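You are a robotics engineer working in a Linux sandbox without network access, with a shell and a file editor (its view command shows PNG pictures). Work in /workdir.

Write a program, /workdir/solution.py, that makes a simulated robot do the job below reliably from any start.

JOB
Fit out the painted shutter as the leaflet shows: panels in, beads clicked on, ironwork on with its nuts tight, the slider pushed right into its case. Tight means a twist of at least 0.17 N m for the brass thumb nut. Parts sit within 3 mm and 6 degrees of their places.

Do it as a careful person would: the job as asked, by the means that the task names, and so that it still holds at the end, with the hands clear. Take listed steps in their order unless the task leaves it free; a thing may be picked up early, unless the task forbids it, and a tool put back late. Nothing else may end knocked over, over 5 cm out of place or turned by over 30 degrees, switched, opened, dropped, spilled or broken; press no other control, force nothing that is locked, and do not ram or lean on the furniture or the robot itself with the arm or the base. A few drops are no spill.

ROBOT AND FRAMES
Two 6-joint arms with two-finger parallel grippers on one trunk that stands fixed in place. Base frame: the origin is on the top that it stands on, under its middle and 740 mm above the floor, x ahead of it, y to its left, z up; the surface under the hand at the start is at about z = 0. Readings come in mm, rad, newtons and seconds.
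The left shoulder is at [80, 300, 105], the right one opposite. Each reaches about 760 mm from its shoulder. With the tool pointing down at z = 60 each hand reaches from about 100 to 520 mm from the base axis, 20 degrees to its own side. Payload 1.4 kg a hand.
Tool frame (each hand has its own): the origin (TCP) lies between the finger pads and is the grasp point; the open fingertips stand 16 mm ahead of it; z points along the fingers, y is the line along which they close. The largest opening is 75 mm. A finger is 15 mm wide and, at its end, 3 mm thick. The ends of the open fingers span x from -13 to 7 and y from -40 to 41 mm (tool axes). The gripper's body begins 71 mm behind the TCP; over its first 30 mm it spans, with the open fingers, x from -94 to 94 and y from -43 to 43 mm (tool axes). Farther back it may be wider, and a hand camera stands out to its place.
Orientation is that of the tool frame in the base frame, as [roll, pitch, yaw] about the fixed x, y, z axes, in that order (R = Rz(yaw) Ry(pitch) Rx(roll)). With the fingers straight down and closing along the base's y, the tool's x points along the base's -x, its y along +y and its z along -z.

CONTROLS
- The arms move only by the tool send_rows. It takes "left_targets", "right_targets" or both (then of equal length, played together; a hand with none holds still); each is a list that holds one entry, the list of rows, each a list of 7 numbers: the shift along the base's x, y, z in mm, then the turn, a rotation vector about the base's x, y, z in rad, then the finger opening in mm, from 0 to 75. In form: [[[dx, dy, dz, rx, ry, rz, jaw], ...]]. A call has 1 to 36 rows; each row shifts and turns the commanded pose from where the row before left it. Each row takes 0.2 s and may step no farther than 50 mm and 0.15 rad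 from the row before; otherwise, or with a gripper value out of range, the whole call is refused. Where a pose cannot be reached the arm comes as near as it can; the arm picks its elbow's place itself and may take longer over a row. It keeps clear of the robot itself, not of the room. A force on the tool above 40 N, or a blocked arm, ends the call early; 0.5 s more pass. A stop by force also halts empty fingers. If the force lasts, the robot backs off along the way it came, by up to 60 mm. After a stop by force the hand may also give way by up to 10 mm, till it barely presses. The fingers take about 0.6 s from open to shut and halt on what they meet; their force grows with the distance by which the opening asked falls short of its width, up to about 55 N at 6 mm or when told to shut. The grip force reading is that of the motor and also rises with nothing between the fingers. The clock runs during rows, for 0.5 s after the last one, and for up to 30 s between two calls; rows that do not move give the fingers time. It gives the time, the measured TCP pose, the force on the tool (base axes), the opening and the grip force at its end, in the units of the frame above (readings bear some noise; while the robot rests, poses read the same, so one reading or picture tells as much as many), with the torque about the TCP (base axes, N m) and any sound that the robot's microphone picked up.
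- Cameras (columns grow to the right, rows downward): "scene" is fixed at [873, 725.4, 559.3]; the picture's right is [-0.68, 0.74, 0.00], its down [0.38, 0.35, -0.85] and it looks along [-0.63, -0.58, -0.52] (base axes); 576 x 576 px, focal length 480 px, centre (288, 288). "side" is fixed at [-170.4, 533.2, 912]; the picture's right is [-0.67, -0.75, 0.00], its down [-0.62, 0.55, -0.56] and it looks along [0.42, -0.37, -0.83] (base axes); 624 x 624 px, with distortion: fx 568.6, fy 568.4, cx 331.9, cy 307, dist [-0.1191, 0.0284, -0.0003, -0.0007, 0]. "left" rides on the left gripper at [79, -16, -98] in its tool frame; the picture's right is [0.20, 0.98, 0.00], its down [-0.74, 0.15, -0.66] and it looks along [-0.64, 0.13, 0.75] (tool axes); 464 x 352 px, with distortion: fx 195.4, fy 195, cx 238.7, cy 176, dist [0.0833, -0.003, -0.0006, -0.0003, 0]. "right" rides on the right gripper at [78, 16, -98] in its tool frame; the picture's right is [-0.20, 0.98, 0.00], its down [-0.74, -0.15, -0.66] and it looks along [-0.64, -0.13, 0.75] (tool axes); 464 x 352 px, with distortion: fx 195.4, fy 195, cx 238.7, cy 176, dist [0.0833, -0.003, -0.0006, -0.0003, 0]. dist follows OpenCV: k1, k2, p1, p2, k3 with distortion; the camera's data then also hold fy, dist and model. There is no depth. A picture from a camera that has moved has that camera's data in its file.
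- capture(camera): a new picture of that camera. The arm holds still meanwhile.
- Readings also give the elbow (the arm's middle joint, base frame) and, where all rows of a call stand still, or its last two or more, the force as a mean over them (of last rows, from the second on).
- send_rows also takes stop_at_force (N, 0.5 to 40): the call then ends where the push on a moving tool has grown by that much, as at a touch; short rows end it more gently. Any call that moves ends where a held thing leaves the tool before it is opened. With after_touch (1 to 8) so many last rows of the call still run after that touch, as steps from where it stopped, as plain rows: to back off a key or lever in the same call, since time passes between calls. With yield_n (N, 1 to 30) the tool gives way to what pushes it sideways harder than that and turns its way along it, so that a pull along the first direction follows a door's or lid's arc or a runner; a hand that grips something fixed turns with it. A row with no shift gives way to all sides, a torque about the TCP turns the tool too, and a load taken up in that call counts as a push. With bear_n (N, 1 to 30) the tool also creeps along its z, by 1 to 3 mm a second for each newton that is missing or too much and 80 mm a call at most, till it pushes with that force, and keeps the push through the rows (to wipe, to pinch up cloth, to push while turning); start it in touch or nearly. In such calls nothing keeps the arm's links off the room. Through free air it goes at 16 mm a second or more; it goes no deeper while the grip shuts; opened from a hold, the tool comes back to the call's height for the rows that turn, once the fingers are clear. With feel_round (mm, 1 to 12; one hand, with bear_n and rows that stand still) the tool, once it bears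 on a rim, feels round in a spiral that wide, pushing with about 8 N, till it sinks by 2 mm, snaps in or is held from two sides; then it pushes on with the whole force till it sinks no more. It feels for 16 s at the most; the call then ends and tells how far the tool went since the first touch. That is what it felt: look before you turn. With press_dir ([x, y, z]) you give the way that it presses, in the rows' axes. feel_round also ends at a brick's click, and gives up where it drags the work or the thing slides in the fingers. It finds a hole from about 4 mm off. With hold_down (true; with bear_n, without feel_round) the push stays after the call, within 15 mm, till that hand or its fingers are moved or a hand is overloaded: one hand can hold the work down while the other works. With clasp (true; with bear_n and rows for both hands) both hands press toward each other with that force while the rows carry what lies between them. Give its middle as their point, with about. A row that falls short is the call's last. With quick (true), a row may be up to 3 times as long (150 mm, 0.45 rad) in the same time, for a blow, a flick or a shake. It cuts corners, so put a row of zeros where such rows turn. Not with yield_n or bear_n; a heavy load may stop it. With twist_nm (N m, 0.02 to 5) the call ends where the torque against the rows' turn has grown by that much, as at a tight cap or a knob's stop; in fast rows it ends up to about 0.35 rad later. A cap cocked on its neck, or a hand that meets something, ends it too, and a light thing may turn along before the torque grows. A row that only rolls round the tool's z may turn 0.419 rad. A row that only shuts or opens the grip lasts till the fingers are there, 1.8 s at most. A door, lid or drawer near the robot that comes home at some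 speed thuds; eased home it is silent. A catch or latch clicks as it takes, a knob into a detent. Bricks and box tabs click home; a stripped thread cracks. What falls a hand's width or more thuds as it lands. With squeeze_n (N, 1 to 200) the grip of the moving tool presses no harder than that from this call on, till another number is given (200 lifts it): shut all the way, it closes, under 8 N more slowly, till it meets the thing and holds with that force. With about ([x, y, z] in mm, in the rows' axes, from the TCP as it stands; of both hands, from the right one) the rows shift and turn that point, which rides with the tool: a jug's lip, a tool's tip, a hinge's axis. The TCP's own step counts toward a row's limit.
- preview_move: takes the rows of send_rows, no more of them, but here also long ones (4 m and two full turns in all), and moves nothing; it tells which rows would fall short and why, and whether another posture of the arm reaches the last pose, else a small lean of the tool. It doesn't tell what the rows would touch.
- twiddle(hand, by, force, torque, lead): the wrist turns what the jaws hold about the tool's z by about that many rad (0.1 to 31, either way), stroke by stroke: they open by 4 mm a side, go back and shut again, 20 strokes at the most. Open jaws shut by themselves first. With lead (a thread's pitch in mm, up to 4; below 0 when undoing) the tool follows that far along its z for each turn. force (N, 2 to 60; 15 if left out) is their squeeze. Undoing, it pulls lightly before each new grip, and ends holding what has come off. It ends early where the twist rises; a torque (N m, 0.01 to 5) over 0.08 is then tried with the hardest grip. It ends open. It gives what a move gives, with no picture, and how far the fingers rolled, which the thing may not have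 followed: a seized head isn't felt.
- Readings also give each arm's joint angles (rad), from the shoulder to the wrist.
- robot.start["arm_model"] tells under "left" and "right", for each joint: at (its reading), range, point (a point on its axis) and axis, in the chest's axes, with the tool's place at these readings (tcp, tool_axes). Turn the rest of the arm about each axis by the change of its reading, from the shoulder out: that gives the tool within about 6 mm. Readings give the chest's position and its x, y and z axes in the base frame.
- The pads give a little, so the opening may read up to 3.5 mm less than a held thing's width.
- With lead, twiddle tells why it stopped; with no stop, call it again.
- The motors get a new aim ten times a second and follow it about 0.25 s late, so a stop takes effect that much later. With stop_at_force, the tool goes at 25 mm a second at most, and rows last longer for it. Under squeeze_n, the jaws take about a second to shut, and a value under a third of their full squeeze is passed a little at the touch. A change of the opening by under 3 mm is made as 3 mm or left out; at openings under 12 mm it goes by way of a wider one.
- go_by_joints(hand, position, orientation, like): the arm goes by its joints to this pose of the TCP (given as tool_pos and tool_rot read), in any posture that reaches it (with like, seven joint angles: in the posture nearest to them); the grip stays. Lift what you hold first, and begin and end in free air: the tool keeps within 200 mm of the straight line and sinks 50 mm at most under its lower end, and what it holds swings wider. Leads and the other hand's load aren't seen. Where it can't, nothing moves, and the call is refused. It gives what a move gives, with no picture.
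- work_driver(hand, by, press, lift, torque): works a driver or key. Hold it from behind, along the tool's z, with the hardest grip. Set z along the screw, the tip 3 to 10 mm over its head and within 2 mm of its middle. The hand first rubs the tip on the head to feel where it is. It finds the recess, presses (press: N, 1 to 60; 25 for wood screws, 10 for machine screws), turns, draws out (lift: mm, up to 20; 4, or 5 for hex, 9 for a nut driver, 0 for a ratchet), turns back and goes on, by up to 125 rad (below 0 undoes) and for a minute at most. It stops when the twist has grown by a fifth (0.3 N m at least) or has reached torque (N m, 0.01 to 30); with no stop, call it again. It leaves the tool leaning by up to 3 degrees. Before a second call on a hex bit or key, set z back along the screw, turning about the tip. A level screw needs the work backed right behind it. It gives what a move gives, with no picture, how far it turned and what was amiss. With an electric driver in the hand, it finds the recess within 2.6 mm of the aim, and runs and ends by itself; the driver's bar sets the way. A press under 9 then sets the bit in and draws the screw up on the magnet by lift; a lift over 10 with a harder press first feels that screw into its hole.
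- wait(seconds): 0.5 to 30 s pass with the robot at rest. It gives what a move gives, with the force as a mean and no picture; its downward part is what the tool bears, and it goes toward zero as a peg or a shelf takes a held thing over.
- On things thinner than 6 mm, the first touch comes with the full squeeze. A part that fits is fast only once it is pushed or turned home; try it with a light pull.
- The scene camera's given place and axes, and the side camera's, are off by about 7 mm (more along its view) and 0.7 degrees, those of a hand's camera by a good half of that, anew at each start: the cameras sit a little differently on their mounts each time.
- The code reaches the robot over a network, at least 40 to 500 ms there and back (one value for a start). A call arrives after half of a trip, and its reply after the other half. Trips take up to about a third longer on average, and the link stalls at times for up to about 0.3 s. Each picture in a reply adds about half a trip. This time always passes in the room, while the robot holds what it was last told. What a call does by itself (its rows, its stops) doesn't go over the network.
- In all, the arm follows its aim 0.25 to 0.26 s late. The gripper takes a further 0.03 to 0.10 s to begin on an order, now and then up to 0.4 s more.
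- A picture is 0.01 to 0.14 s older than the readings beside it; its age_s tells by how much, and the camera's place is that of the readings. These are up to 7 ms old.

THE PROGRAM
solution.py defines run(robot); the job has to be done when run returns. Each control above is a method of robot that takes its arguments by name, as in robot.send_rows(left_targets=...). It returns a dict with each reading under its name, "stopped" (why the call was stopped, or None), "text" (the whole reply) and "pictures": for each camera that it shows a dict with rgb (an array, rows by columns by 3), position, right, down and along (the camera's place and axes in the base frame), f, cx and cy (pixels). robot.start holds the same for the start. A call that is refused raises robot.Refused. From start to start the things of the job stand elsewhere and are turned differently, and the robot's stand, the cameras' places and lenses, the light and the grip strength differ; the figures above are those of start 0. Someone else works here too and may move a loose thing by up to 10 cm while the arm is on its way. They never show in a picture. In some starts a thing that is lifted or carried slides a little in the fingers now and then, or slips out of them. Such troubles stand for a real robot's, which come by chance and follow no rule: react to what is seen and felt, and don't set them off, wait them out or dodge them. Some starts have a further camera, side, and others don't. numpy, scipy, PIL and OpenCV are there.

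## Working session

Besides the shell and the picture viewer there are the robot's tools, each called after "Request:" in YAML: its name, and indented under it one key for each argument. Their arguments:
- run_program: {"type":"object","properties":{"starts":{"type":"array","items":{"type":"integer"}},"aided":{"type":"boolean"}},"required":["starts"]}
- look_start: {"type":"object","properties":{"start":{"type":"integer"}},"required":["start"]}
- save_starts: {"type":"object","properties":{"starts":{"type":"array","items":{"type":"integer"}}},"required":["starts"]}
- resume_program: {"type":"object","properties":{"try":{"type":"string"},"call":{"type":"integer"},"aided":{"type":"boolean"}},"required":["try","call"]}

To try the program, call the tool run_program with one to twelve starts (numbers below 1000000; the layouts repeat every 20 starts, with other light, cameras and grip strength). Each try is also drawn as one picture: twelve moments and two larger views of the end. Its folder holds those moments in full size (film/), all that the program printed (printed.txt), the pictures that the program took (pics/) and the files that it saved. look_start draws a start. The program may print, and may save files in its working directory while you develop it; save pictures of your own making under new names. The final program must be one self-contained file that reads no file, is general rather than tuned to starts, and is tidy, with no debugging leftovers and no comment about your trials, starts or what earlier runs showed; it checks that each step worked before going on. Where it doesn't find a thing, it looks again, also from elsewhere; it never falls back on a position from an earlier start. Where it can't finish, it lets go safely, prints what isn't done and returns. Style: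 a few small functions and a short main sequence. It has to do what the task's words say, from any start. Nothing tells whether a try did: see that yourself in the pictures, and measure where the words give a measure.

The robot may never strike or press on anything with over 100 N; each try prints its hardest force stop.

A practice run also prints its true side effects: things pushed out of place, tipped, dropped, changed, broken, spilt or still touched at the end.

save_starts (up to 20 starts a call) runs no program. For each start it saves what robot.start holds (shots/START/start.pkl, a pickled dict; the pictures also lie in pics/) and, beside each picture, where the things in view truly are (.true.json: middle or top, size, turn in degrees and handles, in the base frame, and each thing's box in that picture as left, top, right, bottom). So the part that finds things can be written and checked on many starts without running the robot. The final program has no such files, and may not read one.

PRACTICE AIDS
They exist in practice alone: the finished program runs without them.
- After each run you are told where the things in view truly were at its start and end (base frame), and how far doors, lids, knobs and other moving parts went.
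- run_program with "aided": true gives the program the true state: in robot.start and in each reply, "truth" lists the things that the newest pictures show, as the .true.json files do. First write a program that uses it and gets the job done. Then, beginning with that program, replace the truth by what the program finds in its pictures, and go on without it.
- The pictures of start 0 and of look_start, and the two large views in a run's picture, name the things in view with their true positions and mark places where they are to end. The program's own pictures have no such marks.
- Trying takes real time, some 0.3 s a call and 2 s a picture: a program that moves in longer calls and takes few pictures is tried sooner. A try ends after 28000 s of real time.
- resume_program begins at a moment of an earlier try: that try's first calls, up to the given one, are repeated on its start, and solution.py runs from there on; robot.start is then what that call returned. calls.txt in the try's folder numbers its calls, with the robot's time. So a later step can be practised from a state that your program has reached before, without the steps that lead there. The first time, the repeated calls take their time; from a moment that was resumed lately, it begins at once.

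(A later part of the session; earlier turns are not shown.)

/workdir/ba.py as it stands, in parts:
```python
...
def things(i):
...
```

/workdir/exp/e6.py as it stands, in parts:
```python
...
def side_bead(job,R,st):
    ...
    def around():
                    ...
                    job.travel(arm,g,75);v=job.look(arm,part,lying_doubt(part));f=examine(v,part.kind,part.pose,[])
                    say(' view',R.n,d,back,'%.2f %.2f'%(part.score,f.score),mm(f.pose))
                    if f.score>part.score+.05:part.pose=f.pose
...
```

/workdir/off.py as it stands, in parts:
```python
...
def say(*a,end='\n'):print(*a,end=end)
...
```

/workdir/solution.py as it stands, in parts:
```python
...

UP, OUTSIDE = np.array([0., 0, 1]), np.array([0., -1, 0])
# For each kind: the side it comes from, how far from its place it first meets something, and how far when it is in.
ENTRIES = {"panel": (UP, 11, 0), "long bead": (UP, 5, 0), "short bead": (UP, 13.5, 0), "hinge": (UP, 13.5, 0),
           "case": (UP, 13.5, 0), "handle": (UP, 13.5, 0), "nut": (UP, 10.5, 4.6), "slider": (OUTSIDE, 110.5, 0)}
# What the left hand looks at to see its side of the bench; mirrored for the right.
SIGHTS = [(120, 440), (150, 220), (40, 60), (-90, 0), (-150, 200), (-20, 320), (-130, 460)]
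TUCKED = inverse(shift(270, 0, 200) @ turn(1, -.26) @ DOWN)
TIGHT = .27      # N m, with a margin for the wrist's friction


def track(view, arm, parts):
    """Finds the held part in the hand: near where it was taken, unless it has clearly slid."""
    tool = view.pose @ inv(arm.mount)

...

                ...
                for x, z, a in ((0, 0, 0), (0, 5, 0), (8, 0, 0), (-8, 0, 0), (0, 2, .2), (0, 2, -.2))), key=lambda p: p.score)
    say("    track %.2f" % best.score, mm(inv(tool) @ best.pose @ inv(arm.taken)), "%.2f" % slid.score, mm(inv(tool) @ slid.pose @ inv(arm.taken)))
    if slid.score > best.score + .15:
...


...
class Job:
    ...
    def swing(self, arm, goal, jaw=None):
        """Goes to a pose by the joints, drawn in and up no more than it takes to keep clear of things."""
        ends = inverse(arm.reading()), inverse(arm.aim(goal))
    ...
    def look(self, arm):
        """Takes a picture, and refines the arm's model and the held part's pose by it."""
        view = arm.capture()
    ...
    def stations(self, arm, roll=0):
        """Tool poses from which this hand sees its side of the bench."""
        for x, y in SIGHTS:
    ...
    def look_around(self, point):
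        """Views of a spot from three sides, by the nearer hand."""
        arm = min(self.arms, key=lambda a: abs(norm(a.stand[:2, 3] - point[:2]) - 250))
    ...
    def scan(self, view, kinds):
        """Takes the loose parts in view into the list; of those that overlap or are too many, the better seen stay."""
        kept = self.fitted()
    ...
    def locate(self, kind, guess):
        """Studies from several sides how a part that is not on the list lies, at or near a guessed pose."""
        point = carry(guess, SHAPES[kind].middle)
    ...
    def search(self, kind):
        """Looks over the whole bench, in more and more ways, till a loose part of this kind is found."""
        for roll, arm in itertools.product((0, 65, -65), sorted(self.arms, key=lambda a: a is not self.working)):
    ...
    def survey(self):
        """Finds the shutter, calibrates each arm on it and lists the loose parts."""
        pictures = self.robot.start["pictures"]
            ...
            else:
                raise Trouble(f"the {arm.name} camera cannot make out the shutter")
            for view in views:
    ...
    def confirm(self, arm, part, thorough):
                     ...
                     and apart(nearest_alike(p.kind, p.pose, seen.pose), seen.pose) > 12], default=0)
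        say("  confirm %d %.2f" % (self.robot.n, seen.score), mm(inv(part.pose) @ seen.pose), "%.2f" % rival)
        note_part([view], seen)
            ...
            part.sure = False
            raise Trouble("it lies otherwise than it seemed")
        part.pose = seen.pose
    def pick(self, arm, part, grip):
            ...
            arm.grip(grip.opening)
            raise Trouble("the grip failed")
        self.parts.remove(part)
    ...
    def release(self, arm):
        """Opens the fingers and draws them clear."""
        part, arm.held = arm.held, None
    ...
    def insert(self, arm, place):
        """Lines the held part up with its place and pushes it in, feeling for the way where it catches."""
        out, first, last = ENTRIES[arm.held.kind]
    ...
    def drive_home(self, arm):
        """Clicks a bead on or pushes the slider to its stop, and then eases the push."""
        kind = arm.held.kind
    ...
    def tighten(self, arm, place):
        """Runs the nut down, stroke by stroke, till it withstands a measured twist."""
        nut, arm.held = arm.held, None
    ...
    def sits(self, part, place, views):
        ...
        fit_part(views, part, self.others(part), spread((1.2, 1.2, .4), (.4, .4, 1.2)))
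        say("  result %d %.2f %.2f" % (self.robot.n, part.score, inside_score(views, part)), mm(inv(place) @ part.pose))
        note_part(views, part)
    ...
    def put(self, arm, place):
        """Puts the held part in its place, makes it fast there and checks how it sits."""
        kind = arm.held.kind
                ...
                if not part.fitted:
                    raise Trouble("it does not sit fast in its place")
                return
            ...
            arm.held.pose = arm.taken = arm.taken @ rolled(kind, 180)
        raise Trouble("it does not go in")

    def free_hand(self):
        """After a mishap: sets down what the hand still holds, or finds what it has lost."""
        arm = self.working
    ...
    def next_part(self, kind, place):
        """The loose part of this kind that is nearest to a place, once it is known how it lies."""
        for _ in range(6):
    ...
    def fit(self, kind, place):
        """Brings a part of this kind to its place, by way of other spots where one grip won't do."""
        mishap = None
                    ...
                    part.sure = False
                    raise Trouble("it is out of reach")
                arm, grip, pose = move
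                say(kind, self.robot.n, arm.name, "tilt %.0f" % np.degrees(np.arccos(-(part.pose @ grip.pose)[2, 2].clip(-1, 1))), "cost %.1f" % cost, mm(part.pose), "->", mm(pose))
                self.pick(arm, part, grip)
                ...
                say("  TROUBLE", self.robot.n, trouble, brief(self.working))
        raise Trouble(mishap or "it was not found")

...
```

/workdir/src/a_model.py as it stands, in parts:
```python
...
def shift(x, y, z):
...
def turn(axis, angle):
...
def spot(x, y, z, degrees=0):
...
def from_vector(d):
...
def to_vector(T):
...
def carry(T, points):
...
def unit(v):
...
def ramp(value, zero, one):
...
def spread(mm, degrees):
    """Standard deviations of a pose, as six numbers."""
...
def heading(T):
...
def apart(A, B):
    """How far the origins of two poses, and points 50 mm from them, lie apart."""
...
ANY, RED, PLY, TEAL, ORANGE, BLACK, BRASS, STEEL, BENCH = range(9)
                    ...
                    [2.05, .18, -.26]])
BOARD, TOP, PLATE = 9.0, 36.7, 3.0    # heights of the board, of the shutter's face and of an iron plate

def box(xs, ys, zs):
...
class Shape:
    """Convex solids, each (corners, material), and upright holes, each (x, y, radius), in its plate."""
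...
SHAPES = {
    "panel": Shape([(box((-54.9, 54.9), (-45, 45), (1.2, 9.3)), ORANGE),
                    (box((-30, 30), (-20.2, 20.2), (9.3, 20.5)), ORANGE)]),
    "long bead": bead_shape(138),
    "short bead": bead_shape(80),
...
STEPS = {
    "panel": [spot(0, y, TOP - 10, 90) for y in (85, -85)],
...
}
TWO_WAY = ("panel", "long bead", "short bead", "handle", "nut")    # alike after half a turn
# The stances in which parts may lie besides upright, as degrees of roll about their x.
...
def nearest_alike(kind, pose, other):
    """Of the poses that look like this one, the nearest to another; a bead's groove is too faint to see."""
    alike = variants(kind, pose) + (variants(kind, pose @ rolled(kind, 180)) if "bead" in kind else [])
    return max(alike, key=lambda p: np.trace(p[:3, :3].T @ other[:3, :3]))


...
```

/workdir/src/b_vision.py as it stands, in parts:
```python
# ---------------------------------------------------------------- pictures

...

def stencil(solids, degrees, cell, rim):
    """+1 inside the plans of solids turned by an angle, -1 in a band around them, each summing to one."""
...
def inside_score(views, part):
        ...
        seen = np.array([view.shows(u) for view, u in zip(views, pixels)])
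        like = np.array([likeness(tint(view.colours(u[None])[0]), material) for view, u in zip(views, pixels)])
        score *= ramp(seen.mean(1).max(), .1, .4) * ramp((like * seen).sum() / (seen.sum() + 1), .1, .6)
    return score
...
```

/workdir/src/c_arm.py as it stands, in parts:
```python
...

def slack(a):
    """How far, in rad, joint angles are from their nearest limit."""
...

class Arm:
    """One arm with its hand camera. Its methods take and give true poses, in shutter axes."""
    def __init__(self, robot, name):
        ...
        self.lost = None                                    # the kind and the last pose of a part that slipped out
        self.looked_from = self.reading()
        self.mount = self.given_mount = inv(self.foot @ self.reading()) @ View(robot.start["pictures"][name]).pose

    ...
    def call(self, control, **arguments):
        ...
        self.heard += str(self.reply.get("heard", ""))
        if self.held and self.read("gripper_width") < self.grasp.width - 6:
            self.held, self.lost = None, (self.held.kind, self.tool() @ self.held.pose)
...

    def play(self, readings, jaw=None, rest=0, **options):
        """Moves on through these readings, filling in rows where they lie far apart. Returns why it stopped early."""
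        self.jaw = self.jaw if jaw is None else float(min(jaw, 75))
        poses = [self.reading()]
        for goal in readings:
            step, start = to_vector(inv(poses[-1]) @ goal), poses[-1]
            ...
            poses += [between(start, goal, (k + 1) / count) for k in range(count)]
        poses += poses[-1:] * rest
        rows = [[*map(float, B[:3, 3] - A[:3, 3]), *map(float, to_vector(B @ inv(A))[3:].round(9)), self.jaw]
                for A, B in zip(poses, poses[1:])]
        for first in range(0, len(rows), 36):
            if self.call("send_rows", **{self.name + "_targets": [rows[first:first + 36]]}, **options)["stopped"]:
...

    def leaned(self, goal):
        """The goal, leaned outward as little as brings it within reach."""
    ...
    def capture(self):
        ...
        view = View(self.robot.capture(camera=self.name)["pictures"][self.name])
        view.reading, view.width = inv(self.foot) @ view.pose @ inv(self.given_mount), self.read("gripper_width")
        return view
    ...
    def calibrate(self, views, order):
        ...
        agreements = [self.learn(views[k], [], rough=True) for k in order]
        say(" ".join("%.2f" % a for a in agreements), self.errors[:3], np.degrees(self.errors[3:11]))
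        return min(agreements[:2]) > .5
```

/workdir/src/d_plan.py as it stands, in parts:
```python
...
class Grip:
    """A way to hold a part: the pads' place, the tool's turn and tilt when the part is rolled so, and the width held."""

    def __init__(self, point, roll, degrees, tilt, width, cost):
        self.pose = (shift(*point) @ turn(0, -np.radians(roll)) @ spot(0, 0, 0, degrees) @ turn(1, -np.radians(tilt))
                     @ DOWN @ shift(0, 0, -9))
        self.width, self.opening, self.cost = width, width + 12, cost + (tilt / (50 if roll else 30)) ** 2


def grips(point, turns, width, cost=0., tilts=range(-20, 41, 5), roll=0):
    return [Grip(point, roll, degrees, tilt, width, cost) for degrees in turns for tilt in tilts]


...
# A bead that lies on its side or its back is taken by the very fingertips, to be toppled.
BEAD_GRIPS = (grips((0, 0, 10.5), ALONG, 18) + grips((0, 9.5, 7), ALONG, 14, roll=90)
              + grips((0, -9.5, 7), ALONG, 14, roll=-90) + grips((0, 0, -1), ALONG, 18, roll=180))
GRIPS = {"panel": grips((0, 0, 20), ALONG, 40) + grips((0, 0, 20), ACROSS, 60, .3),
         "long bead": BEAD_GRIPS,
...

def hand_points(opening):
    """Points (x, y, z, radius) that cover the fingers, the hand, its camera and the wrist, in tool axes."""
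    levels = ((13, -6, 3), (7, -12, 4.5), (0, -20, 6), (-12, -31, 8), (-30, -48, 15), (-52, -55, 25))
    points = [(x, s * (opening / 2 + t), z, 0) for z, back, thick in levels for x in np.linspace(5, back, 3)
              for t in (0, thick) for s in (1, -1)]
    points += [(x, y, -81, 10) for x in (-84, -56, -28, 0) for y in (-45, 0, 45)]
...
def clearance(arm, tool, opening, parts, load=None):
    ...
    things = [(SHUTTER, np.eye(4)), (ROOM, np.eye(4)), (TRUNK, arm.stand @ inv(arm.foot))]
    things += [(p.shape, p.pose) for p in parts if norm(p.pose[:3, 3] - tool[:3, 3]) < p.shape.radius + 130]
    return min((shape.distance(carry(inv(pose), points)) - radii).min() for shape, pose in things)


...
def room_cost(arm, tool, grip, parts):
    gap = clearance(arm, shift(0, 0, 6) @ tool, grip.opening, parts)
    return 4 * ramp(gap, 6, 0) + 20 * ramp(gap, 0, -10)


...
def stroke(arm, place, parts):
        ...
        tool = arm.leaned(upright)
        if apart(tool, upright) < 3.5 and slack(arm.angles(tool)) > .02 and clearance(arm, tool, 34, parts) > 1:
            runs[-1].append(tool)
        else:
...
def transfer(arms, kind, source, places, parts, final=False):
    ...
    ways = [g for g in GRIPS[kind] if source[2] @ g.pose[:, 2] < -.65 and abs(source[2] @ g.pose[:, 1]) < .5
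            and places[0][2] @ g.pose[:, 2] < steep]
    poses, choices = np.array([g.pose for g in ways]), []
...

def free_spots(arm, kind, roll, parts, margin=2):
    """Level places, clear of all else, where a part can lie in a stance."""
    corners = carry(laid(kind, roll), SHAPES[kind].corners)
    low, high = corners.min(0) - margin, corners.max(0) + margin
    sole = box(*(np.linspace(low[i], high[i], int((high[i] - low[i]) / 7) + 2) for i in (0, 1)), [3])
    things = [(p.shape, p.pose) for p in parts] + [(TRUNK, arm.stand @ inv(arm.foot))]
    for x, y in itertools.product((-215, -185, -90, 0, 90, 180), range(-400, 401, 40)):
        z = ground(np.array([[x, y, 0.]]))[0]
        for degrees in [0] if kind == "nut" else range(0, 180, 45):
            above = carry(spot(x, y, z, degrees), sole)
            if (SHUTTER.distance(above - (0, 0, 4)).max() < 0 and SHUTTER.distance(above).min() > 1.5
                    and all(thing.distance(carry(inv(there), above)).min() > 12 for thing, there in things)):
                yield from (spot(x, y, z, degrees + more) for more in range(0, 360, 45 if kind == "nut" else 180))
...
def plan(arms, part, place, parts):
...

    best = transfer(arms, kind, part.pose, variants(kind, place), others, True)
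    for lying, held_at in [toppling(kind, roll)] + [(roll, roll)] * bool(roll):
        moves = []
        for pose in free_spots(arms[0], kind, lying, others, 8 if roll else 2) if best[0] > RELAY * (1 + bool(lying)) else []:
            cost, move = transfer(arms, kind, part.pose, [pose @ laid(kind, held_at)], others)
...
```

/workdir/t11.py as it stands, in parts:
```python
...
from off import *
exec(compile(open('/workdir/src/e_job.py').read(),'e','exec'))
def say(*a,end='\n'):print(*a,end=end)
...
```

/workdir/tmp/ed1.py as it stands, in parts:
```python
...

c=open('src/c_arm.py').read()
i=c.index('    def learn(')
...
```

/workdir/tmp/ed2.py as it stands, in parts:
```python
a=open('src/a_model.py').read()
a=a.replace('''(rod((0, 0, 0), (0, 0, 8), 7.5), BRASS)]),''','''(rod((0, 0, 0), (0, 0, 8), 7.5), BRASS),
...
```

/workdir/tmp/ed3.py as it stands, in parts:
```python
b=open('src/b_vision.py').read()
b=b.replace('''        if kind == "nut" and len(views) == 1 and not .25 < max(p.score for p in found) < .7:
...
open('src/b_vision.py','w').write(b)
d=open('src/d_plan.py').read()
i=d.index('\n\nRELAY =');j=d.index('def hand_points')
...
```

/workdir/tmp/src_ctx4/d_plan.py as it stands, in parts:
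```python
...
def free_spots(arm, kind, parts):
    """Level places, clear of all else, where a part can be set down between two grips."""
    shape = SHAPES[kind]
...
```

```bash
cd /workdir && cp -r src tmp/src_run8
python - <<'E'
import re
def sub(path,old,new,count=1):
    s=open(path).read();assert s.count(old)>=1,(path,old);open(path,'w').write(s.replace(old,new,count))
A,B,C,D,J=['src/'+n for n in('a_model.py','b_vision.py','c_arm.py','d_plan.py','e_job.py')]
# ---- model
sub(A,'''TWO_WAY = (''','''UP, OUTSIDE = np.array([0., 0, 1]), np.array([0., -1, 0])
# For each kind: the side it comes from, how far from its place it first meets something, and how far when it is in.
ENTRIES = {"panel": (UP, 11, 0), "long bead": (UP, 5, 0), "short bead": (UP, 13.5, 0), "hinge": (UP, 13.5, 0),
           "case": (UP, 13.5, 0), "handle": (UP, 13.5, 0), "nut": (UP, 10.5, 4.6), "slider": (OUTSIDE, 110.5, 0)}
TWO_WAY = (''')
sub(A,'''    """Of the poses that look like this one, the nearest to another; a bead's groove is too faint to see."""
    alike = variants(kind, pose) + (variants(kind, pose @ rolled(kind, 180)) if "bead" in kind else [])
    return max(alike, key=lambda p: np.trace(p[:3, :3].T @ other[:3, :3]))
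''','''    """Of the poses that look like this one, the nearest to another.

    A bead's groove is too faint to see; where all else is even, the bead is taken to have tipped outward.
    """
    alike = variants(kind, pose) + (variants(kind, pose @ rolled(kind, 180)) if "bead" in kind else [])
    return max(alike, key=lambda p: np.trace(p[:3, :3].T @ other[:3, :3]) + .3 * p[:2, 2] @ unit(p[:2, 3]))


def way_to_go(kind, pose, place):
    """How far a part is from its place along its way in; infinite where it is off that way."""
    out, miss = ENTRIES[kind][0], (pose - place)[:3, 3]
    askew = min(norm(to_vector(inv(p) @ pose)[3:]) for p in variants(kind, place))
    return miss @ out if norm(np.cross(miss, out)) < 4.5 and askew < .25 else np.inf


def entered(kind, pose, place):
    return way_to_go(kind, pose, place) < ENTRIES[kind][1] - 2
''')
# ---- vision
sub(B,'''        like = np.array([likeness(tint(view.colours(u[None])[0]), material) for view, u in zip(views, pixels)])
''','''        colour = np.array([tint(view.colours(u[None])[0]) for view, u in zip(views, pixels)])
        like = np.maximum(likeness(colour, material), (material == BLACK) * ramp(colour[..., 0], 1.65, 1.5))
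''')
sub(B,'''def stencil(''','''def white_balance(views):
    """Gains for red, green and blue that give the board its known colour."""
    points = box(range(-140, 221, 20), np.r_[-440:-239:20, 240:441:20], [BOARD])
    pixels = [view.pixels(carry(inv(view.pose), points)) for view in views]
    seen = np.vstack([view.colours(u[None])[0][view.shows(u)] for view, u in zip(views, pixels)])
    return (BOARD_RGB / np.median(seen, 0)).astype(np.float32)


def stencil(''')
sub(A,'''BOARD, TOP, PLATE =''','''BOARD_RGB = np.array([157, 133, 92])
BOARD, TOP, PLATE =''')
# ---- arm
sub(C,'''class Arm:''','''def rows_through(poses, jaw):
    return [[*map(float, B[:3, 3] - A[:3, 3]), *map(float, to_vector(B @ inv(A))[3:].round(9)), jaw]
            for A, B in zip(poses, poses[1:])]


class Arm:''')
sub(C,'''        self.looked_from = self.reading()
''','''        self.shunned, self.previewed = [], {}               # tool poses that went wrong, and those asked about
        self.looked_from, self.gains = self.reading(), 1
''')
sub(C,'''    def play(self, readings, jaw=None, rest=0, **options):
        """Moves on through these readings, filling in rows where they lie far apart. Returns why it stopped early."""
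        self.jaw = self.jaw if jaw is None else float(min(jaw, 75))
        poses = [self.reading()]
''','''    def play(self, readings, jaw=None, rest=0, origin=None, **options):
        """Moves on through these readings, from the present one unless told otherwise. Returns why it stopped early."""
        self.jaw = self.jaw if jaw is None else float(min(jaw, 75))
        poses = [self.reading() if origin is None else origin]
''')
sub(C,'''        poses += poses[-1:] * rest
        rows = [[*map(float, B[:3, 3] - A[:3, 3]), *map(float, to_vector(B @ inv(A))[3:].round(9)), self.jaw]
                for A, B in zip(poses, poses[1:])]
''','''        rows = rows_through(poses + poses[-1:] * rest, self.jaw)
''')
sub(C,'''    def leaned(self, goal):''','''    def reaches(self, goal):
        """Whether the arm gets to a goal without meeting itself. Near its own foot, the robot is asked."""
        out, key = (goal - self.stand)[:2, 3], tuple(np.rint(goal[:3] * (30, 30, 30, .3)).flat)
        if norm(out) < 215 and key not in self.previewed:
            end = inverse(self.aim(shift(*-4 * unit(out), 0) @ goal))
            path = joint_path([inverse(self.reading()), np.r_[end[0], TUCKED[1:5], end[5]], end], .35)
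            rows = rows_through([self.reading(), *map(forward, path)], 75.)
            self.previewed[key] = "every row is in reach" in self.robot.preview_move(**{self.name + "_targets": [rows]})
        return self.previewed.get(key, True)

    def give_up(self, goal, why):
        """Ends a step, and has the planner prefer another tool pose next time."""
        self.shunned.append(goal)
        raise Trouble(why)

    def leaned(self, goal):''')
sub(C,'''        view.reading, view.width =''','''        view.rgb *= self.gains
        view.reading, view.width =''')
sub(C,'''def slack(a):''','''TUCKED = inverse(shift(270, 0, 200) @ turn(1, -.26) @ DOWN)


def slack(a):''')
sub(C,'''        say(" ".join("%.2f" % a for a in agreements), self.errors[:3], np.degrees(self.errors[3:11]))
        return min(agreements[:2]) > .5
''','''        say(" ".join("%.2f" % a for a in agreements), self.errors[:3], np.degrees(self.errors[3:11]), 100 * white_balance(views))
        if min(agreements[:2]) < .5:
            return False
        self.gains = white_balance(views)
        for view in views:
            view.rgb *= self.gains
        return True
''')
# ---- plan
sub(D,'''    """A way to hold a part: the pads' place, the tool's turn and tilt when the part is rolled so, and the width held."""

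    def __init__(self, point, roll, degrees, tilt, width, cost):
''','''    """A way to hold a part: the pads' place, the tool's turn and tilt when the part is rolled so, and the width held.

    A makeshift grip serves to move a part, but not to fit it.
    """

    def __init__(self, point, roll, degrees, tilt, width, cost, makeshift):
        self.makeshift = makeshift
''')
sub(D,'''def grips(point, turns, width, cost=0., tilts=range(-20, 41, 5), roll=0):
    return [Grip(point, roll, degrees, tilt, width, cost) for degrees in turns for tilt in tilts]
''','''def grips(point, turns, width, cost=0., tilts=range(-20, 41, 5), roll=0, makeshift=False):
    return [Grip(point, roll, degrees, tilt, width, cost, makeshift) for degrees in turns for tilt in tilts]
''')
sub(D,'''BEAD_GRIPS = (grips((0, 0, 10.5), ALONG, 18) + grips((0, 9.5, 7), ALONG, 14, roll=90)
              + grips((0, -9.5, 7), ALONG, 14, roll=-90) + grips((0, 0, -1), ALONG, 18, roll=180))
''','''BEAD_HOLDS = ((0, 10.5, 18, 0), (9.5, 7, 14, 90), (-9.5, 7, 14, -90), (0, -1, 18, 180))
BEAD_GRIPS = sum((grips((0, y, z), ALONG, width, roll=roll)
                  + sum((grips((x, y, z), ALONG, width, 1, range(-45, 46, 15), roll, True) for x in (-26, 26)), [])
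                  for y, z, width, roll in BEAD_HOLDS), [])
''')
sub(D,'''def hand_points(opening):
    """Points (x, y, z, radius) that cover the fingers, the hand, its camera and the wrist, in tool axes."""
    levels = ((13, -6, 3), (7, -12, 4.5), (0, -20, 6), (-12, -31, 8), (-30, -48, 15), (-52, -55, 25))
    points = [(x, s * (opening / 2 + t), z, 0) for z, back, thick in levels for x in np.linspace(5, back, 3)
''','''# A finger at several heights z of the tool: how far it reaches back along x, and how thick it is.
SECTIONS = ((13, -6, 3), (7, -12, 4.5), (0, -20, 6), (-12, -31, 8), (-30, -48, 15), (-52, -55, 25))
FINGER = Shape([(np.vstack([box((5, back), (0, thick), [z]) for z, back, thick in some]), BLACK)
                for some in (SECTIONS[:4], SECTIONS[3:])])


def hand_points(opening):
    """Points (x, y, z, radius) that cover the fingers, the hand, its camera and the wrist, in tool axes."""
    points = [(x, s * (opening / 2 + t), z, 0) for z, back, thick in SECTIONS for x in np.linspace(5, back, 3)
''')
sub(D,'''    things += [(p.shape, p.pose) for p in parts if norm(p.pose[:3, 3] - tool[:3, 3]) < p.shape.radius + 130]
    return min((shape.distance(carry(inv(pose), points)) - radii).min() for shape, pose in things)
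''','''    near = [(p.shape, p.pose) for p in parts if norm(p.pose[:3, 3] - tool[:3, 3]) < p.shape.radius + 130]
    gaps = [(shape.distance(carry(inv(pose), points)) - radii).min() for shape, pose in things + near]
    if near:
        x, y, z = carry(inv(tool), np.vstack([carry(pose, shape.skin) for shape, pose in near])).T
        gaps.append(FINGER.distance(np.c_[x, abs(y) - opening / 2, z]).min())
    return min(gaps)
''')
sub(D,'''    return 4 * ramp(gap, 6, 0) + 20 * ramp(gap, 0, -10)
''','''    cost = 4 * ramp(gap, 6, 0) + 20 * ramp(gap, 0, -10) + 2 * sum(apart(tool, bad) < 12 for bad in arm.shunned)
    return cost if arm.reaches(tool) else np.inf
''')
sub(D,'''        if apart(tool, upright) < 3.5 and slack(arm.angles(tool)) > .02 and clearance(arm, tool, 34, parts) > 1:
''','''        if (apart(tool, upright) < 3.5 and slack(arm.angles(tool)) > .02 and clearance(arm, tool, 34, parts) > 1
                and arm.reaches(tool)):
''')
sub(D,'''            and places[0][2] @ g.pose[:, 2] < steep]''','''            and places[0][2] @ g.pose[:, 2] < steep and not (final and g.makeshift)]''')
sub(D,'''def free_spots(arm, kind, roll, parts, margin=2):
    """Level places, clear of all else, where a part can lie in a stance."""
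''','''def free_spots(arms, kind, roll, parts, margin=2):
    """Level places, clear of all else and away from the arms' feet, where a part can lie in a stance."""
''')
sub(D,'''    things = [(p.shape, p.pose) for p in parts] + [(TRUNK, arm.stand @ inv(arm.foot))]
    for x, y in itertools.product((-215, -185, -90, 0, 90, 180), range(-400, 401, 40)):
        z = ground(np.array([[x, y, 0.]]))[0]
''','''    things = [(p.shape, p.pose) for p in parts] + [(TRUNK, arms[0].stand @ inv(arms[0].foot))]
    for x, y in itertools.product((-215, -185, -90, 0, 90, 180), range(-400, 401, 40)):
        if min(norm(arm.stand[:2, 3] - (x, y)) for arm in arms) < 190:
            continue
        z = ground(np.array([[x, y, 0.]]))[0]
''')
sub(D,'''                    and all(thing.distance(carry(inv(there), above)).min() > 12 for thing, there in things)):''',
'''                    and all(thing.distance(carry(inv(there), np.vstack([above, above + 24 * UP]))).min() > 12
                            for thing, there in things)):''')
sub(D,'''    best = transfer(arms, kind, part.pose, variants(kind, place), others, True)
''','''    if entered(kind, part.pose, place):
        return transfer(arms, kind, part.pose, [min(variants(kind, place), key=lambda p: apart(p, part.pose))], others, True)
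    best = transfer(arms, kind, part.pose, variants(kind, place), others, True)
''')
sub(D,'free_spots(arms[0], kind','free_spots(arms, kind')
E
cat > src/e_job.py <<'E'
# ---------------------------------------------------------------- the job

# What the left hand looks at to see its side of the bench; mirrored for the right.
SIGHTS = [(120, 440), (150, 220), (40, 60), (-90, 0), (-150, 200), (-20, 320), (-130, 460)]
# Where a part that has caught is tried next: mm along the tool's x and y, and degrees about its z.
PECKS = [(0, 0, 0), (0, 0, 0), (1.7, 0, 0), (-1.7, 0, 0), (0, 1.3, .4), (0, -1.3, -.4)]
# Degrees by which a part that is held by a round piece may turn about the tool's axes.
WOBBLE = {"handle": (3, 1.2, .3), "slider": (.7, 1.2, 2.5)}
TIGHT = .23      # N m, with a margin for the wrist's friction


def track(view, arm, parts):
    """Finds the held part in the hand: near where it was taken, unless it has clearly slid."""
    tool, (roll, pitch, yaw) = view.pose @ inv(arm.mount), WOBBLE.get(arm.held.kind, (.7, 1.2, .7))

    def fitted(slide, doubt, reaches):
        guess = Part(arm.held.kind, tool @ slide @ arm.taken)
        return fit_part([view], guess, parts, doubt, reaches, tool @ shift(0, 0, 9))

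    best = fitted(np.eye(4), spread((1.2, .3, .4), (roll, pitch, yaw)), (5, 3, 2, 2))
    slid = max((fitted(shift(x, 0, z) @ turn(1, a), spread((4, .3, 3), (roll, 6, yaw)), (10, 7, 5, 3, 2, 2))
                for x, z, a in ((0, 0, 0), (0, 5, 0), (8, 0, 0), (-8, 0, 0), (0, 2, .2), (0, 2, -.2))), key=lambda p: p.score)
    say("    track %.2f" % best.score, mm(inv(tool) @ best.pose @ inv(arm.taken)), "%.2f" % slid.score, mm(inv(tool) @ slid.pose @ inv(arm.taken)))
    if slid.score > best.score + .15:
        say("  SLID", mm(inv(tool) @ slid.pose @ inv(arm.taken)), "%.2f %.2f" % (best.score, slid.score))
        best, arm.taken = slid, inv(tool) @ slid.pose
    arm.held.pose, arm.held.score = inv(tool) @ best.pose, best.score


def twist(arm):
    return -np.dot(arm.read("moment"), arm.reading()[:3, 2])


def twist_withstood(arm):
    """Grips the nut and twists it harder and harder; tells whether the wrist's torque shows that it is tight."""
    arm.play([], 0, rest=1, squeeze_n=200)
    origin, torques = arm.reading(), []
    while len(torques) < 16 and arm.read("gripper_width") > 18:
        arm.play([origin @ turn(2, .03)], rest=1, origin=origin)
        torques.append(twist(arm))
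        say("%.2f" % torques[-1], end=" ")
        if len(torques) > 2 and np.mean(torques[-2:]) > TIGHT + .04:
            return True
    return len(torques) == 16 and np.mean(torques[-4:]) > TIGHT


class Job:
    def __init__(self, robot):
        self.robot, self.parts = robot, []
        self.arms = [Arm(robot, "left"), Arm(robot, "right")]
        self.working = self.arms[1]

    def loose(self, kind):
        return [p for p in self.parts if p.kind == kind and not p.fitted]

    def fitted(self):
        return [p for p in self.parts if p.fitted]

    def others(self, part):
        return [p for p in self.parts if p is not part]

    # ------------------------------------------------------------ getting about

    def swing(self, arm, goal, jaw=None):
        """Goes to a pose by the joints, drawn in and up no more than it takes to keep clear of things."""
        ends = inverse(arm.reading()), inverse(arm.aim(goal))
        opening = max(arm.read("gripper_width"), jaw or 0)

        def gap(a):
            return clearance(arm, arm.true(forward(a)), opening, self.parts, arm.held)

        enough, ways = min(14, gap(ends[0]) - 1, gap(ends[1]) - 1), []
        for tuck in (0, .1, .2, .35, .6, 1):
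            corners = [ends[0], *(a + tuck * (TUCKED - a) * (0, 1, 1, 1, 1, 0) for a in ends), ends[1]]
            ways.append((min(map(gap, joint_path(corners, .07))), corners))
            if ways[-1][0] >= enough:
                break
        stopped = arm.play(map(forward, joint_path(max(ways, key=lambda way: way[0])[1])), jaw)
        if stopped:
            raise Trouble(stopped)
        arm.settle(goal, 4, 2)

    def park(self, arm):
        self.swing(arm, arm.stand @ spot(0, 0, 0, 35 * arm.side) @ shift(210, 0, 150) @ turn(1, -.1) @ DOWN)

    def travel(self, arm, goal, jaw=None):
        if self.working is not arm:
            self.park(self.working)
        self.working = arm
        self.swing(arm, arm.leaned(goal), jaw)

    def rise(self, arm, height):
        arm.settle(arm.leaned(shift(0, 0, height) @ arm.tool()), 4, 3)

    # ------------------------------------------------------------ looking

    def look(self, arm):
        """Takes a picture, and refines the arm's model and the held part's pose by it."""
        view = arm.capture()
        arm.mask_hand(view)
        arm.learn(view, self.parts + ([Part(arm.held.kind, arm.tool() @ arm.held.pose)] if arm.held else []))
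        if arm.held:
            track(view, arm, self.parts)
            note_held(view, arm, self.parts)
        return view

    def stations(self, arm, roll=0):
        """Tool poses from which this hand sees its side of the bench."""
        for x, y in SIGHTS:
            x, y, _ = carry(inv(arm.stand), (x, y * arm.side, 0))
            radius = np.clip(np.hypot(x, y) - 70, 165, 430)
            tilt = np.clip((np.hypot(x, y) - radius - 25) / 250, -.2, .35)
            yield arm.stand @ turn(2, np.arctan2(y, x)) @ spot(radius, 0, 175, roll) @ turn(1, -tilt) @ DOWN

    def look_around(self, point):
        """Views of a spot from three sides, by the nearer hand."""
        arm = min(self.arms, key=lambda a: abs(norm(a.stand[:2, 3] - point[:2]) - 250))
        radial, views = np.degrees(np.arctan2(*(point - arm.stand[:3, 3])[1::-1])), []
        for roll in (70, 0, -70):
            poses = [spot(*point[:2], height, radial + share * roll) @ shift(out, 0, 0) @ turn(1, -tilt) @ DOWN
                     for share in (1, .5) for height in (105, 140)
                     for out, tilt in ((-45, .25), (-10, 0), (40, -.2), (-120, .45), (-200, .6))]
            pose = next((p for p in poses if slack(arm.angles(p)) > .05 and clearance(arm, p, 75, self.parts) > 20), None)
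            if pose is not None:
                self.travel(arm, pose, 75)
                views.append(self.look(arm))
        return views or [self.look(arm)]

    def scan(self, view, kinds):
        """Takes the loose parts in view into the list; of those that overlap or are too many, the better seen stay."""
        kept = self.fitted()
        found = [p for kind in kinds for p in detect(view, kind, view.pose[:2, 3] + 180 * view.pose[:2, 2], 270, kept)
                 if p.whole and p.score > .5]
        for part in found:
            part.sure = part.score > .62 and part.pose[2, 2] > .998
            if "bead" in part.kind:
                part.pose = nearest_alike(part.kind, part.pose, spot(0, 0, 0, heading(part.pose)))
        for part in sorted(found + [p for p in self.parts if not p.fitted], key=lambda p: -p.score - p.shape.radius / 400):
            if sum(p.kind == part.kind for p in kept) < len(STEPS[part.kind]) and not any(part.overlaps(p) for p in kept):
                kept.append(part)
        self.parts = kept

    def locate(self, kind, guess):
        """Studies from several sides how a part that is not on the list lies, at or near a guessed pose."""
        point = carry(guess, SHAPES[kind].middle)
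        views, leads = self.look_around(point), []
        seen = [(p, view) for view in views for p in detect(view, kind, point[:2], 200, self.fitted())]
        for part, view in sorted(seen, key=lambda pair: -pair[0].score)[:8] + [(Part(kind, guess), views[0])]:
            if (not any(part.overlaps(p) for p in self.loose(kind))
                    and not any(norm(part.middle() - p.middle()) < 3 for p, _ in leads)):
                leads.append((part, view))
        found = [examine([view] + [v for v in views if v is not view], kind, part.pose, self.parts)
                 for part, view in leads[:3] + leads[3:][-1:]]
        part = max(found, key=lambda p: p.score, default=Part(kind, guess))
        say("  locate", self.robot.n, kind, len(views), " ".join("%.2f" % p.score for p in found), mm(part.pose))
        note_part(views, part)
        if part.score > .36:
            part.pose = nearest_alike(kind, part.pose, guess) if "bead" in kind else part.pose
            part.sure = part.studied = True
            self.parts.append(part)

    def search(self, kind):
        """Looks over the whole bench, in more and more ways, till a loose part of this kind is found."""
        for roll, arm in itertools.product((65, -65, 0), sorted(self.arms, key=lambda a: a is not self.working)):
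            for pose in self.stations(arm, roll):
                self.travel(arm, pose, 75)
                self.scan(self.look(arm), [kind])
                if self.loose(kind):
                    say("  search", self.robot.n, kind, roll, "%.2f" % self.loose(kind)[0].score, mm(self.loose(kind)[0].pose))
                    return

    def survey(self):
        """Finds the shutter, calibrates each arm on it and lists the loose parts."""
        pictures = self.robot.start["pictures"]
        shutter = shutter_match([View(pictures[c]) for c in ("scene", "side") if c in pictures], (350, 0), 600, range(-12, 13, 3))
        for arm in self.arms:
            arm.stand = inv(shutter) @ arm.foot
        for arm in self.arms:
            for roll in (0, 20, -20):
                views = []
                for pose in list(self.stations(arm, roll)):
                    self.travel(arm, pose, 75)
                    views.append(arm.capture())
                if arm.calibrate(views, (2, 3, 1, 4, 5, 0, 6)):
                    break
            else:
                raise Trouble(f"the {arm.name} camera cannot make out the shutter")
            for view in views:
                self.scan(view, STEPS)

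    # ------------------------------------------------------------ handling

    def confirm(self, arm, part, grip, thorough):
        """Looks at a loose part from near, and makes sure that it still lies about as expected."""
        view, others, doubtful = self.look(arm), self.others(part), thorough and not part.studied
        seen, rivals = refit([view], part.kind, part.pose, others), []
        if doubtful or thorough and seen.score < .4:
            rivals = [examine([view], part.kind, seen.pose, others)]
            rivals += detect(view, part.kind, part.pose[:2, 3], 140, self.fitted())
        for rival in rivals:
            rival.pose = nearest_alike(part.kind, rival.pose, part.pose)
            off = to_vector(inv(part.pose) @ rival.pose)
            if rival.score > max(.55, seen.score + .2) and norm(off[:3]) < 23 and norm(off[3:]) < .2:
                seen = rival
        other_way = max([p.score for p in rivals if doubtful and p.overlaps(seen) and apart(p.pose, seen.pose) > 12], default=0)
        say("  confirm %d %.2f" % (self.robot.n, seen.score), mm(inv(part.pose) @ seen.pose), "%.2f" % other_way)
        note_part([view], seen)
        if seen.score < max(other_way, .4 if doubtful else .28) or apart(seen.pose, part.pose) > (25 if thorough else 12):
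            arm.give_up(part.pose @ grip.pose, "it lies otherwise than it seemed")
        part.pose = seen.pose

    def pick(self, arm, part, grip):
        """Looks at a part twice on the way down and grips it, anew if the hand is drawn aside by that."""
        self.travel(arm, shift(0, 0, 45) @ part.pose @ grip.pose @ shift(0, 0, -10), 75)
        part.sure = False
        self.confirm(arm, part, grip, True)
        part.studied = False
        arm.move(arm.leaned(shift(0, 0, 12) @ part.pose @ grip.pose @ shift(0, 0, -10)), jaw=grip.opening, rest=1)
        self.confirm(arm, part, grip, False)
        goal = part.pose @ grip.pose
        arm.settle(goal @ shift(0, 0, -17), 1.2, 3)
        for last in (False, True):
            arm.settle(goal, 1.2, 5)
            before = arm.tool()
            say("  at grip", mm(inv(goal) @ before), end="")
            if apart(before, goal) > 6:
                arm.give_up(goal, "the hand does not get to it")
            held = abs(arm.grip(0) - grip.width + .5) < 3.2
            say(" width", arm.read("gripper_width"), mm(inv(goal) @ arm.tool()))
            if held and (last or norm((inv(before) @ arm.tool())[[0, 2], 3]) < 1.1):
                break
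            arm.grip(grip.opening)
            if not held:
                arm.give_up(goal, "the grip failed")
        self.parts.remove(part)
        part.pose = arm.taken = from_vector(to_vector(inv(arm.tool()) @ goal) * (1, 0, 1, 0, 1, 0)) @ inv(grip.pose)
        arm.held, arm.grasp = part, grip

    def release(self, arm):
        """Opens the fingers and draws them clear."""
        part, arm.held = arm.held, None
        part.pose = arm.tool() @ part.pose
        self.parts.append(part)
        sideways = arm.tool()[2, 2] > -.4
        arm.grip(arm.grasp.opening + 12 * sideways)
        arm.settle(arm.leaned(arm.tool() @ shift(0, 0, -45 if sideways else -20)), 4, 2)
        self.rise(arm, 30)
        arm.grip(75)
        return part

    def set_down(self, arm, pose):
        """Lifts the held part, carries it to a free spot and lets it go there."""
        self.rise(arm, 30)
        self.travel(arm, shift(0, 0, 25) @ pose @ inv(arm.held.pose))
        self.look(arm)
        goal = pose @ inv(arm.held.pose)
        arm.settle(shift(0, 0, 7) @ goal, 2, 3)
        arm.move(shift(0, 0, -3) @ goal, stop_at_force=10)
        say("  set down", self.robot.n, mm(inv(pose) @ arm.tool() @ arm.held.pose), brief(arm))
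        if apart(arm.tool(), goal) > 9:
            arm.give_up(goal, "it cannot be set down there")
        part = self.release(arm)
        part.sure = pose[2, 2] > .999
        floor = carry(pose, part.shape.corners)[:, 2].min() - part.shape.corners[:, 2].min()
        lying = laid(part.kind, stance(part.kind, pose))
        part.pose = spot(*part.middle()[:2], floor, heading(part.pose)) @ shift(*-part.shape.middle[:2], 0) @ lying

    def insert(self, arm, place, peck):
        """Lines the held part up with its place and pushes it in, feeling for the way where it catches."""
        kind = arm.held.kind
        out, first, last = ENTRIES[kind]

        def tool_at(distance):
            return shift(*distance * out) @ place @ inv(arm.held.pose) @ spot(*peck[:2], 0, peck[2])

        def left():
            say("  in?", self.robot.n, mm(inv(place) @ arm.tool() @ arm.held.pose), brief(arm))
            return way_to_go(kind, arm.tool() @ arm.held.pose, place) - last

        if not entered(kind, arm.tool() @ arm.held.pose, place):
            for distance, within in ((first + 12, 2), (first + 5, .8), (first + 2, .7)):
                self.look(arm)
                arm.settle(arm.leaned(tool_at(distance)), within, 4)
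            say("  hover", self.robot.n, mm(inv(place) @ arm.tool() @ arm.held.pose))
            for hand in self.arms:
                hand.heard = ""
            arm.move(tool_at(first - 2), stop_at_force=12)
        elif left() < 2.9:
            return True
        for feel in (0,) if kind == "handle" else (0, 3):
            if feel:
                arm.press(-out, 12, feel_round=feel)
                if abs(left()) < 3:
                    return True
            arm.move(tool_at(last - 3), stop_at_force=14)
            arm.press(-out, 10)
            if abs(left()) < 3:
                return True
        return False

    def drive_home(self, arm):
        """Clicks a bead on or pushes the slider to its stop, and then eases the push."""
        def clicked():
            return any("snap" in hand.heard for hand in self.arms)

        kind = arm.held.kind
        for newtons in [18] if kind == "slider" else (18, 26, 30) if "bead" in kind else []:
            if kind == "slider" or not clicked():
                arm.press(-ENTRIES[kind][0], newtons)
                say("  pressed", newtons, (arm.tool() @ arm.held.pose)[:3, 3], brief(arm))
        arm.press(-ENTRIES[kind][0], 1)
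        return "bead" not in kind or clicked()

    def tighten(self, arm, place):
        """Runs the nut down, stroke by stroke, till it withstands a measured twist."""
        run = [arm.aim(tool) for tool in stroke(arm, place, self.parts)]
        if not run:
            return False

        def nearest():
            return int(np.argmin([apart(arm.reading(), reading) for reading in run]))

        nut, arm.held, tight, empty = arm.held, None, False, 0
        say("  stroke", len(run), nearest(), end=" ")
        for k in range(750 // len(run)):
            ahead = [arm.reading()] + run[nearest()::3]
            stopped = arm.play(ahead, 0, squeeze_n=45, twist_nm=.1, quick=True)
            empty = 0 if arm.read("gripper_width") > 18 else empty + 1
            down, origin = stopped or empty or twist(arm) > .15, arm.reading() if stopped else ahead[-1]
            if down:
                say("\n  stop", k, "%.2f" % twist(arm), mm(inv(run[nearest()]) @ arm.reading()), brief(arm)[:90], end=" ")
            arm.play([origin] + run[nearest()::-3] + run[:1], 36, origin=origin, quick=True)
            if down:
                arm.settle(arm.true(run[0]), 1, 3)
                tight = twist_withstood(arm)
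            if tight or empty == 3:
                break
        say("strokes", k, tight, arm.heard)
        after_tight(self, arm)
        arm.play([], 36, rest=1, squeeze_n=200)
        arm.held = nut
        return tight

    def sits(self, part, place, views):
        part.pose = place
        fit_part(views, part, self.others(part), spread((1.2, 1.2, .4), (.4, .4, 1.2)))
        say("  result %d %.2f %.2f" % (self.robot.n, part.score, inside_score(views, part)), mm(inv(place) @ part.pose))
        note_part(views, part)
        return part.score * inside_score(views, part) > .33 and apart(part.pose, place) < 3

    def put(self, arm, place):
        """Puts the held part in its place, makes it fast there and checks how it sits."""
        kind = arm.held.kind
        out, first, _ = ENTRIES[kind]
        if not entered(kind, arm.tool() @ arm.held.pose, place):
            self.rise(arm, 30)
            self.travel(arm, shift(*(first + 20) * out + 20 * (UP - out * out[2])) @ place @ inv(arm.held.pose))
        for peck in PECKS[:3] if "bead" in kind else PECKS:
            if self.insert(arm, place, peck) and self.drive_home(arm):
                fast = kind != "nut" or self.tighten(arm, place)
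                part = self.release(arm)
                part.fitted = fast and (self.sits(part, place, [self.look(arm)])
                                        or self.sits(part, place, self.look_around(place[:3, 3])))
                if not part.fitted:
                    raise Trouble("it does not sit fast in its place")
                return
            arm.settle(shift(*(first + 8) * out) @ place @ inv(arm.held.pose), 3, 2)
        goal = place @ inv(arm.held.pose)
        if "bead" in kind:    # then its groove is taken to face up
            arm.held.pose = arm.taken = arm.taken @ rolled(kind, 180)
        arm.give_up(goal, "it does not go in")

    def free_hand(self):
        """After a mishap: sets down what the hand still holds, or finds what it has lost."""
        arm = self.working
        if arm.held:
            kind, back = arm.held.kind, inv(arm.held.pose)
            roll = stance(kind, DOWN @ arm.held.pose)
            poses = [s @ laid(kind, roll) for s in free_spots(self.arms, kind, roll, self.parts)]
            spots = [(norm((p @ back - arm.tool())[:2, 3]) / 100 + float(reach_cost(arm, p @ back)), (p,)) for p in poses]
            _, choice = cheapest(spots, lambda pose: room_cost(arm, pose @ back, arm.grasp, self.parts))
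            if choice:
                self.set_down(arm, *choice)
            else:
                arm.move(shift(0, 0, -150) @ arm.tool(), stop_at_force=10)
                self.release(arm)
        else:
            self.rise(arm, 30)
        if arm.lost:
            self.locate(*arm.lost)
            arm.lost = None

    def next_part(self, kind, place):
        """The loose part of this kind that is nearest to a place, once it is known how it lies."""
        for _ in range(6):
            if not self.loose(kind):
                self.search(kind)
            part = min(self.loose(kind), key=lambda p: norm((p.pose - place)[:2, 3]), default=None)
            if part is None:
                break
            if part.sure:
                return part
            self.parts.remove(part)
            self.locate(kind, part.pose)

    def fit(self, kind, place):
        """Brings a part of this kind to its place, by way of other spots where one grip won't do."""
        mishap = None
        for _ in range(24):
            try:
                if mishap:
                    self.free_hand()
                mishap, part = None, self.next_part(kind, place)
                if part is None:
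                    break
                cost, move = plan(self.arms, part, place, self.parts)
                if move is None:
                    part.sure = False
                    raise Trouble("it is out of reach")
                arm, grip, pose = move
                say(kind, self.robot.n, arm.name, "tilt %.0f" % np.degrees(np.arccos(-(part.pose @ grip.pose)[2, 2].clip(-1, 1))), "cost %.1f" % cost, mm(part.pose), "->", mm(pose))
                self.pick(arm, part, grip)
                if norm((pose - place)[:3, 3]) < 1:
                    return self.put(arm, pose)
                self.set_down(arm, pose)
            except Trouble as trouble:
                mishap = trouble
                say("  TROUBLE", self.robot.n, trouble, brief(self.working))
        raise Trouble(mishap or "it was not found")


E
cat off.py | head -60; cat t6.py | head -60
```

```text
import sys,pickle,time,types
sys.path.insert(0,'/workdir')
import lg,lay
src=''.join(open(f'/workdir/src/{n}.py').read() for n in ('a_model','b_vision','c_arm','d_plan'))
exec(compile(src,'src','exec'))
np.set_printoptions(precision=1,suppress=True,linewidth=170)
def say(*a,end='\n'):print(*a,end=end)
class Fake:
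    def __init__(s,start): s.start=start
    def capture(s,camera): return {'pictures':{camera:s.pic}}
def survey(run,start):
    L=pickle.load(open(lg.rundir(run,start)+'/log.pkl','rb'));R=Fake(L[0][2])
    arms={n:Arm(R,n) for n in('left','right')};views={'left':[],'right':[],'scene':[]}
    for n,k,r in L:
        if 'left_tool_pos' in r:last=r
        if n=='capture':
            c=k['camera'];R.pic=r['pictures'][c]
            if c in arms: arms[c].reply=last;views[c].append(arms[c].capture())
            else: views[c].append(View(R.pic))
    return R,arms,views
def frame_truth(i):
    lb=[t['centre'] for t in lay.truth(i%20) if t['name'].startswith('long')]
    return min(c[0] for c in lb)+25,lb[0][1]+305
def overlay(view,parts=(),s=2,held=None,mount=None,shutter=True):
    im=cv2.resize((255*(view.rgb/255)**.75).astype(np.uint8),None,fx=s,fy=s,interpolation=cv2.INTER_CUBIC)
    back=inv(view.pose);scene=[(SHUTTER,back)]+[(p.shape,back@p.pose) for p in parts]
    if held is not None: scene.append((held.shape,inv(mount)@held.pose))
    for k,(sh,po) in enumerate(scene):
        if k==0 and not shutter: continue
        pts=outline(view,sh,po,scene,False)[0]
        for u in (view.pixels(pts)+.5)*s-.5:
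            cv2.circle(im,(int(round(u[0])),int(round(u[1]))),0 if s<3 else 1,(0,255,0) if k==0 else (255,0,255),-1)
    return im
from off import *
NAMES={'ora':'panel','lon':'long bead','sho':'short bead','tow':'slider','bra':'nut'}
def true_parts(st):
    fx,fy=frame_truth(st);out=[]
    for t in lay.truth(st%20):
        n=t['name'];k=NAMES.get(n[:3]) or n.split()[-1]
        out.append((k,t['centre'][0]-fx,t['centre'][1]-fy,t['yaw']))
    return out
if __name__=='__main__':
  st=int(sys.argv[1]);R,arms,views=calib(4,st,False);T=true_parts(st)
  for i,v in enumerate(views['left']+views['right']):
    t=time.time();out=[]
    mid=v.pose[:2,3]+v.pose[:2,2]*200
    for kind in PLANS:
        for p in detect(v,kind,mid,280):
            if p.score<.3 or not p.whole:continue
            d,a=min([(np.hypot(x-p.pose[0,3],y-p.pose[1,3]),(heading(p.pose)-yaw+180)%360-180) for k,x,y,yaw in T if k==kind])
            out.append('%s %.2f %s'%(kind[:5],p.score,'ok%.1f/%.0f'%(d,a) if d<8 else 'X(%d,%d)'%tuple(p.pose[:2,3])))
    if out:print(i,'%.1fs'%(time.time()-t),'; '.join(out))
```

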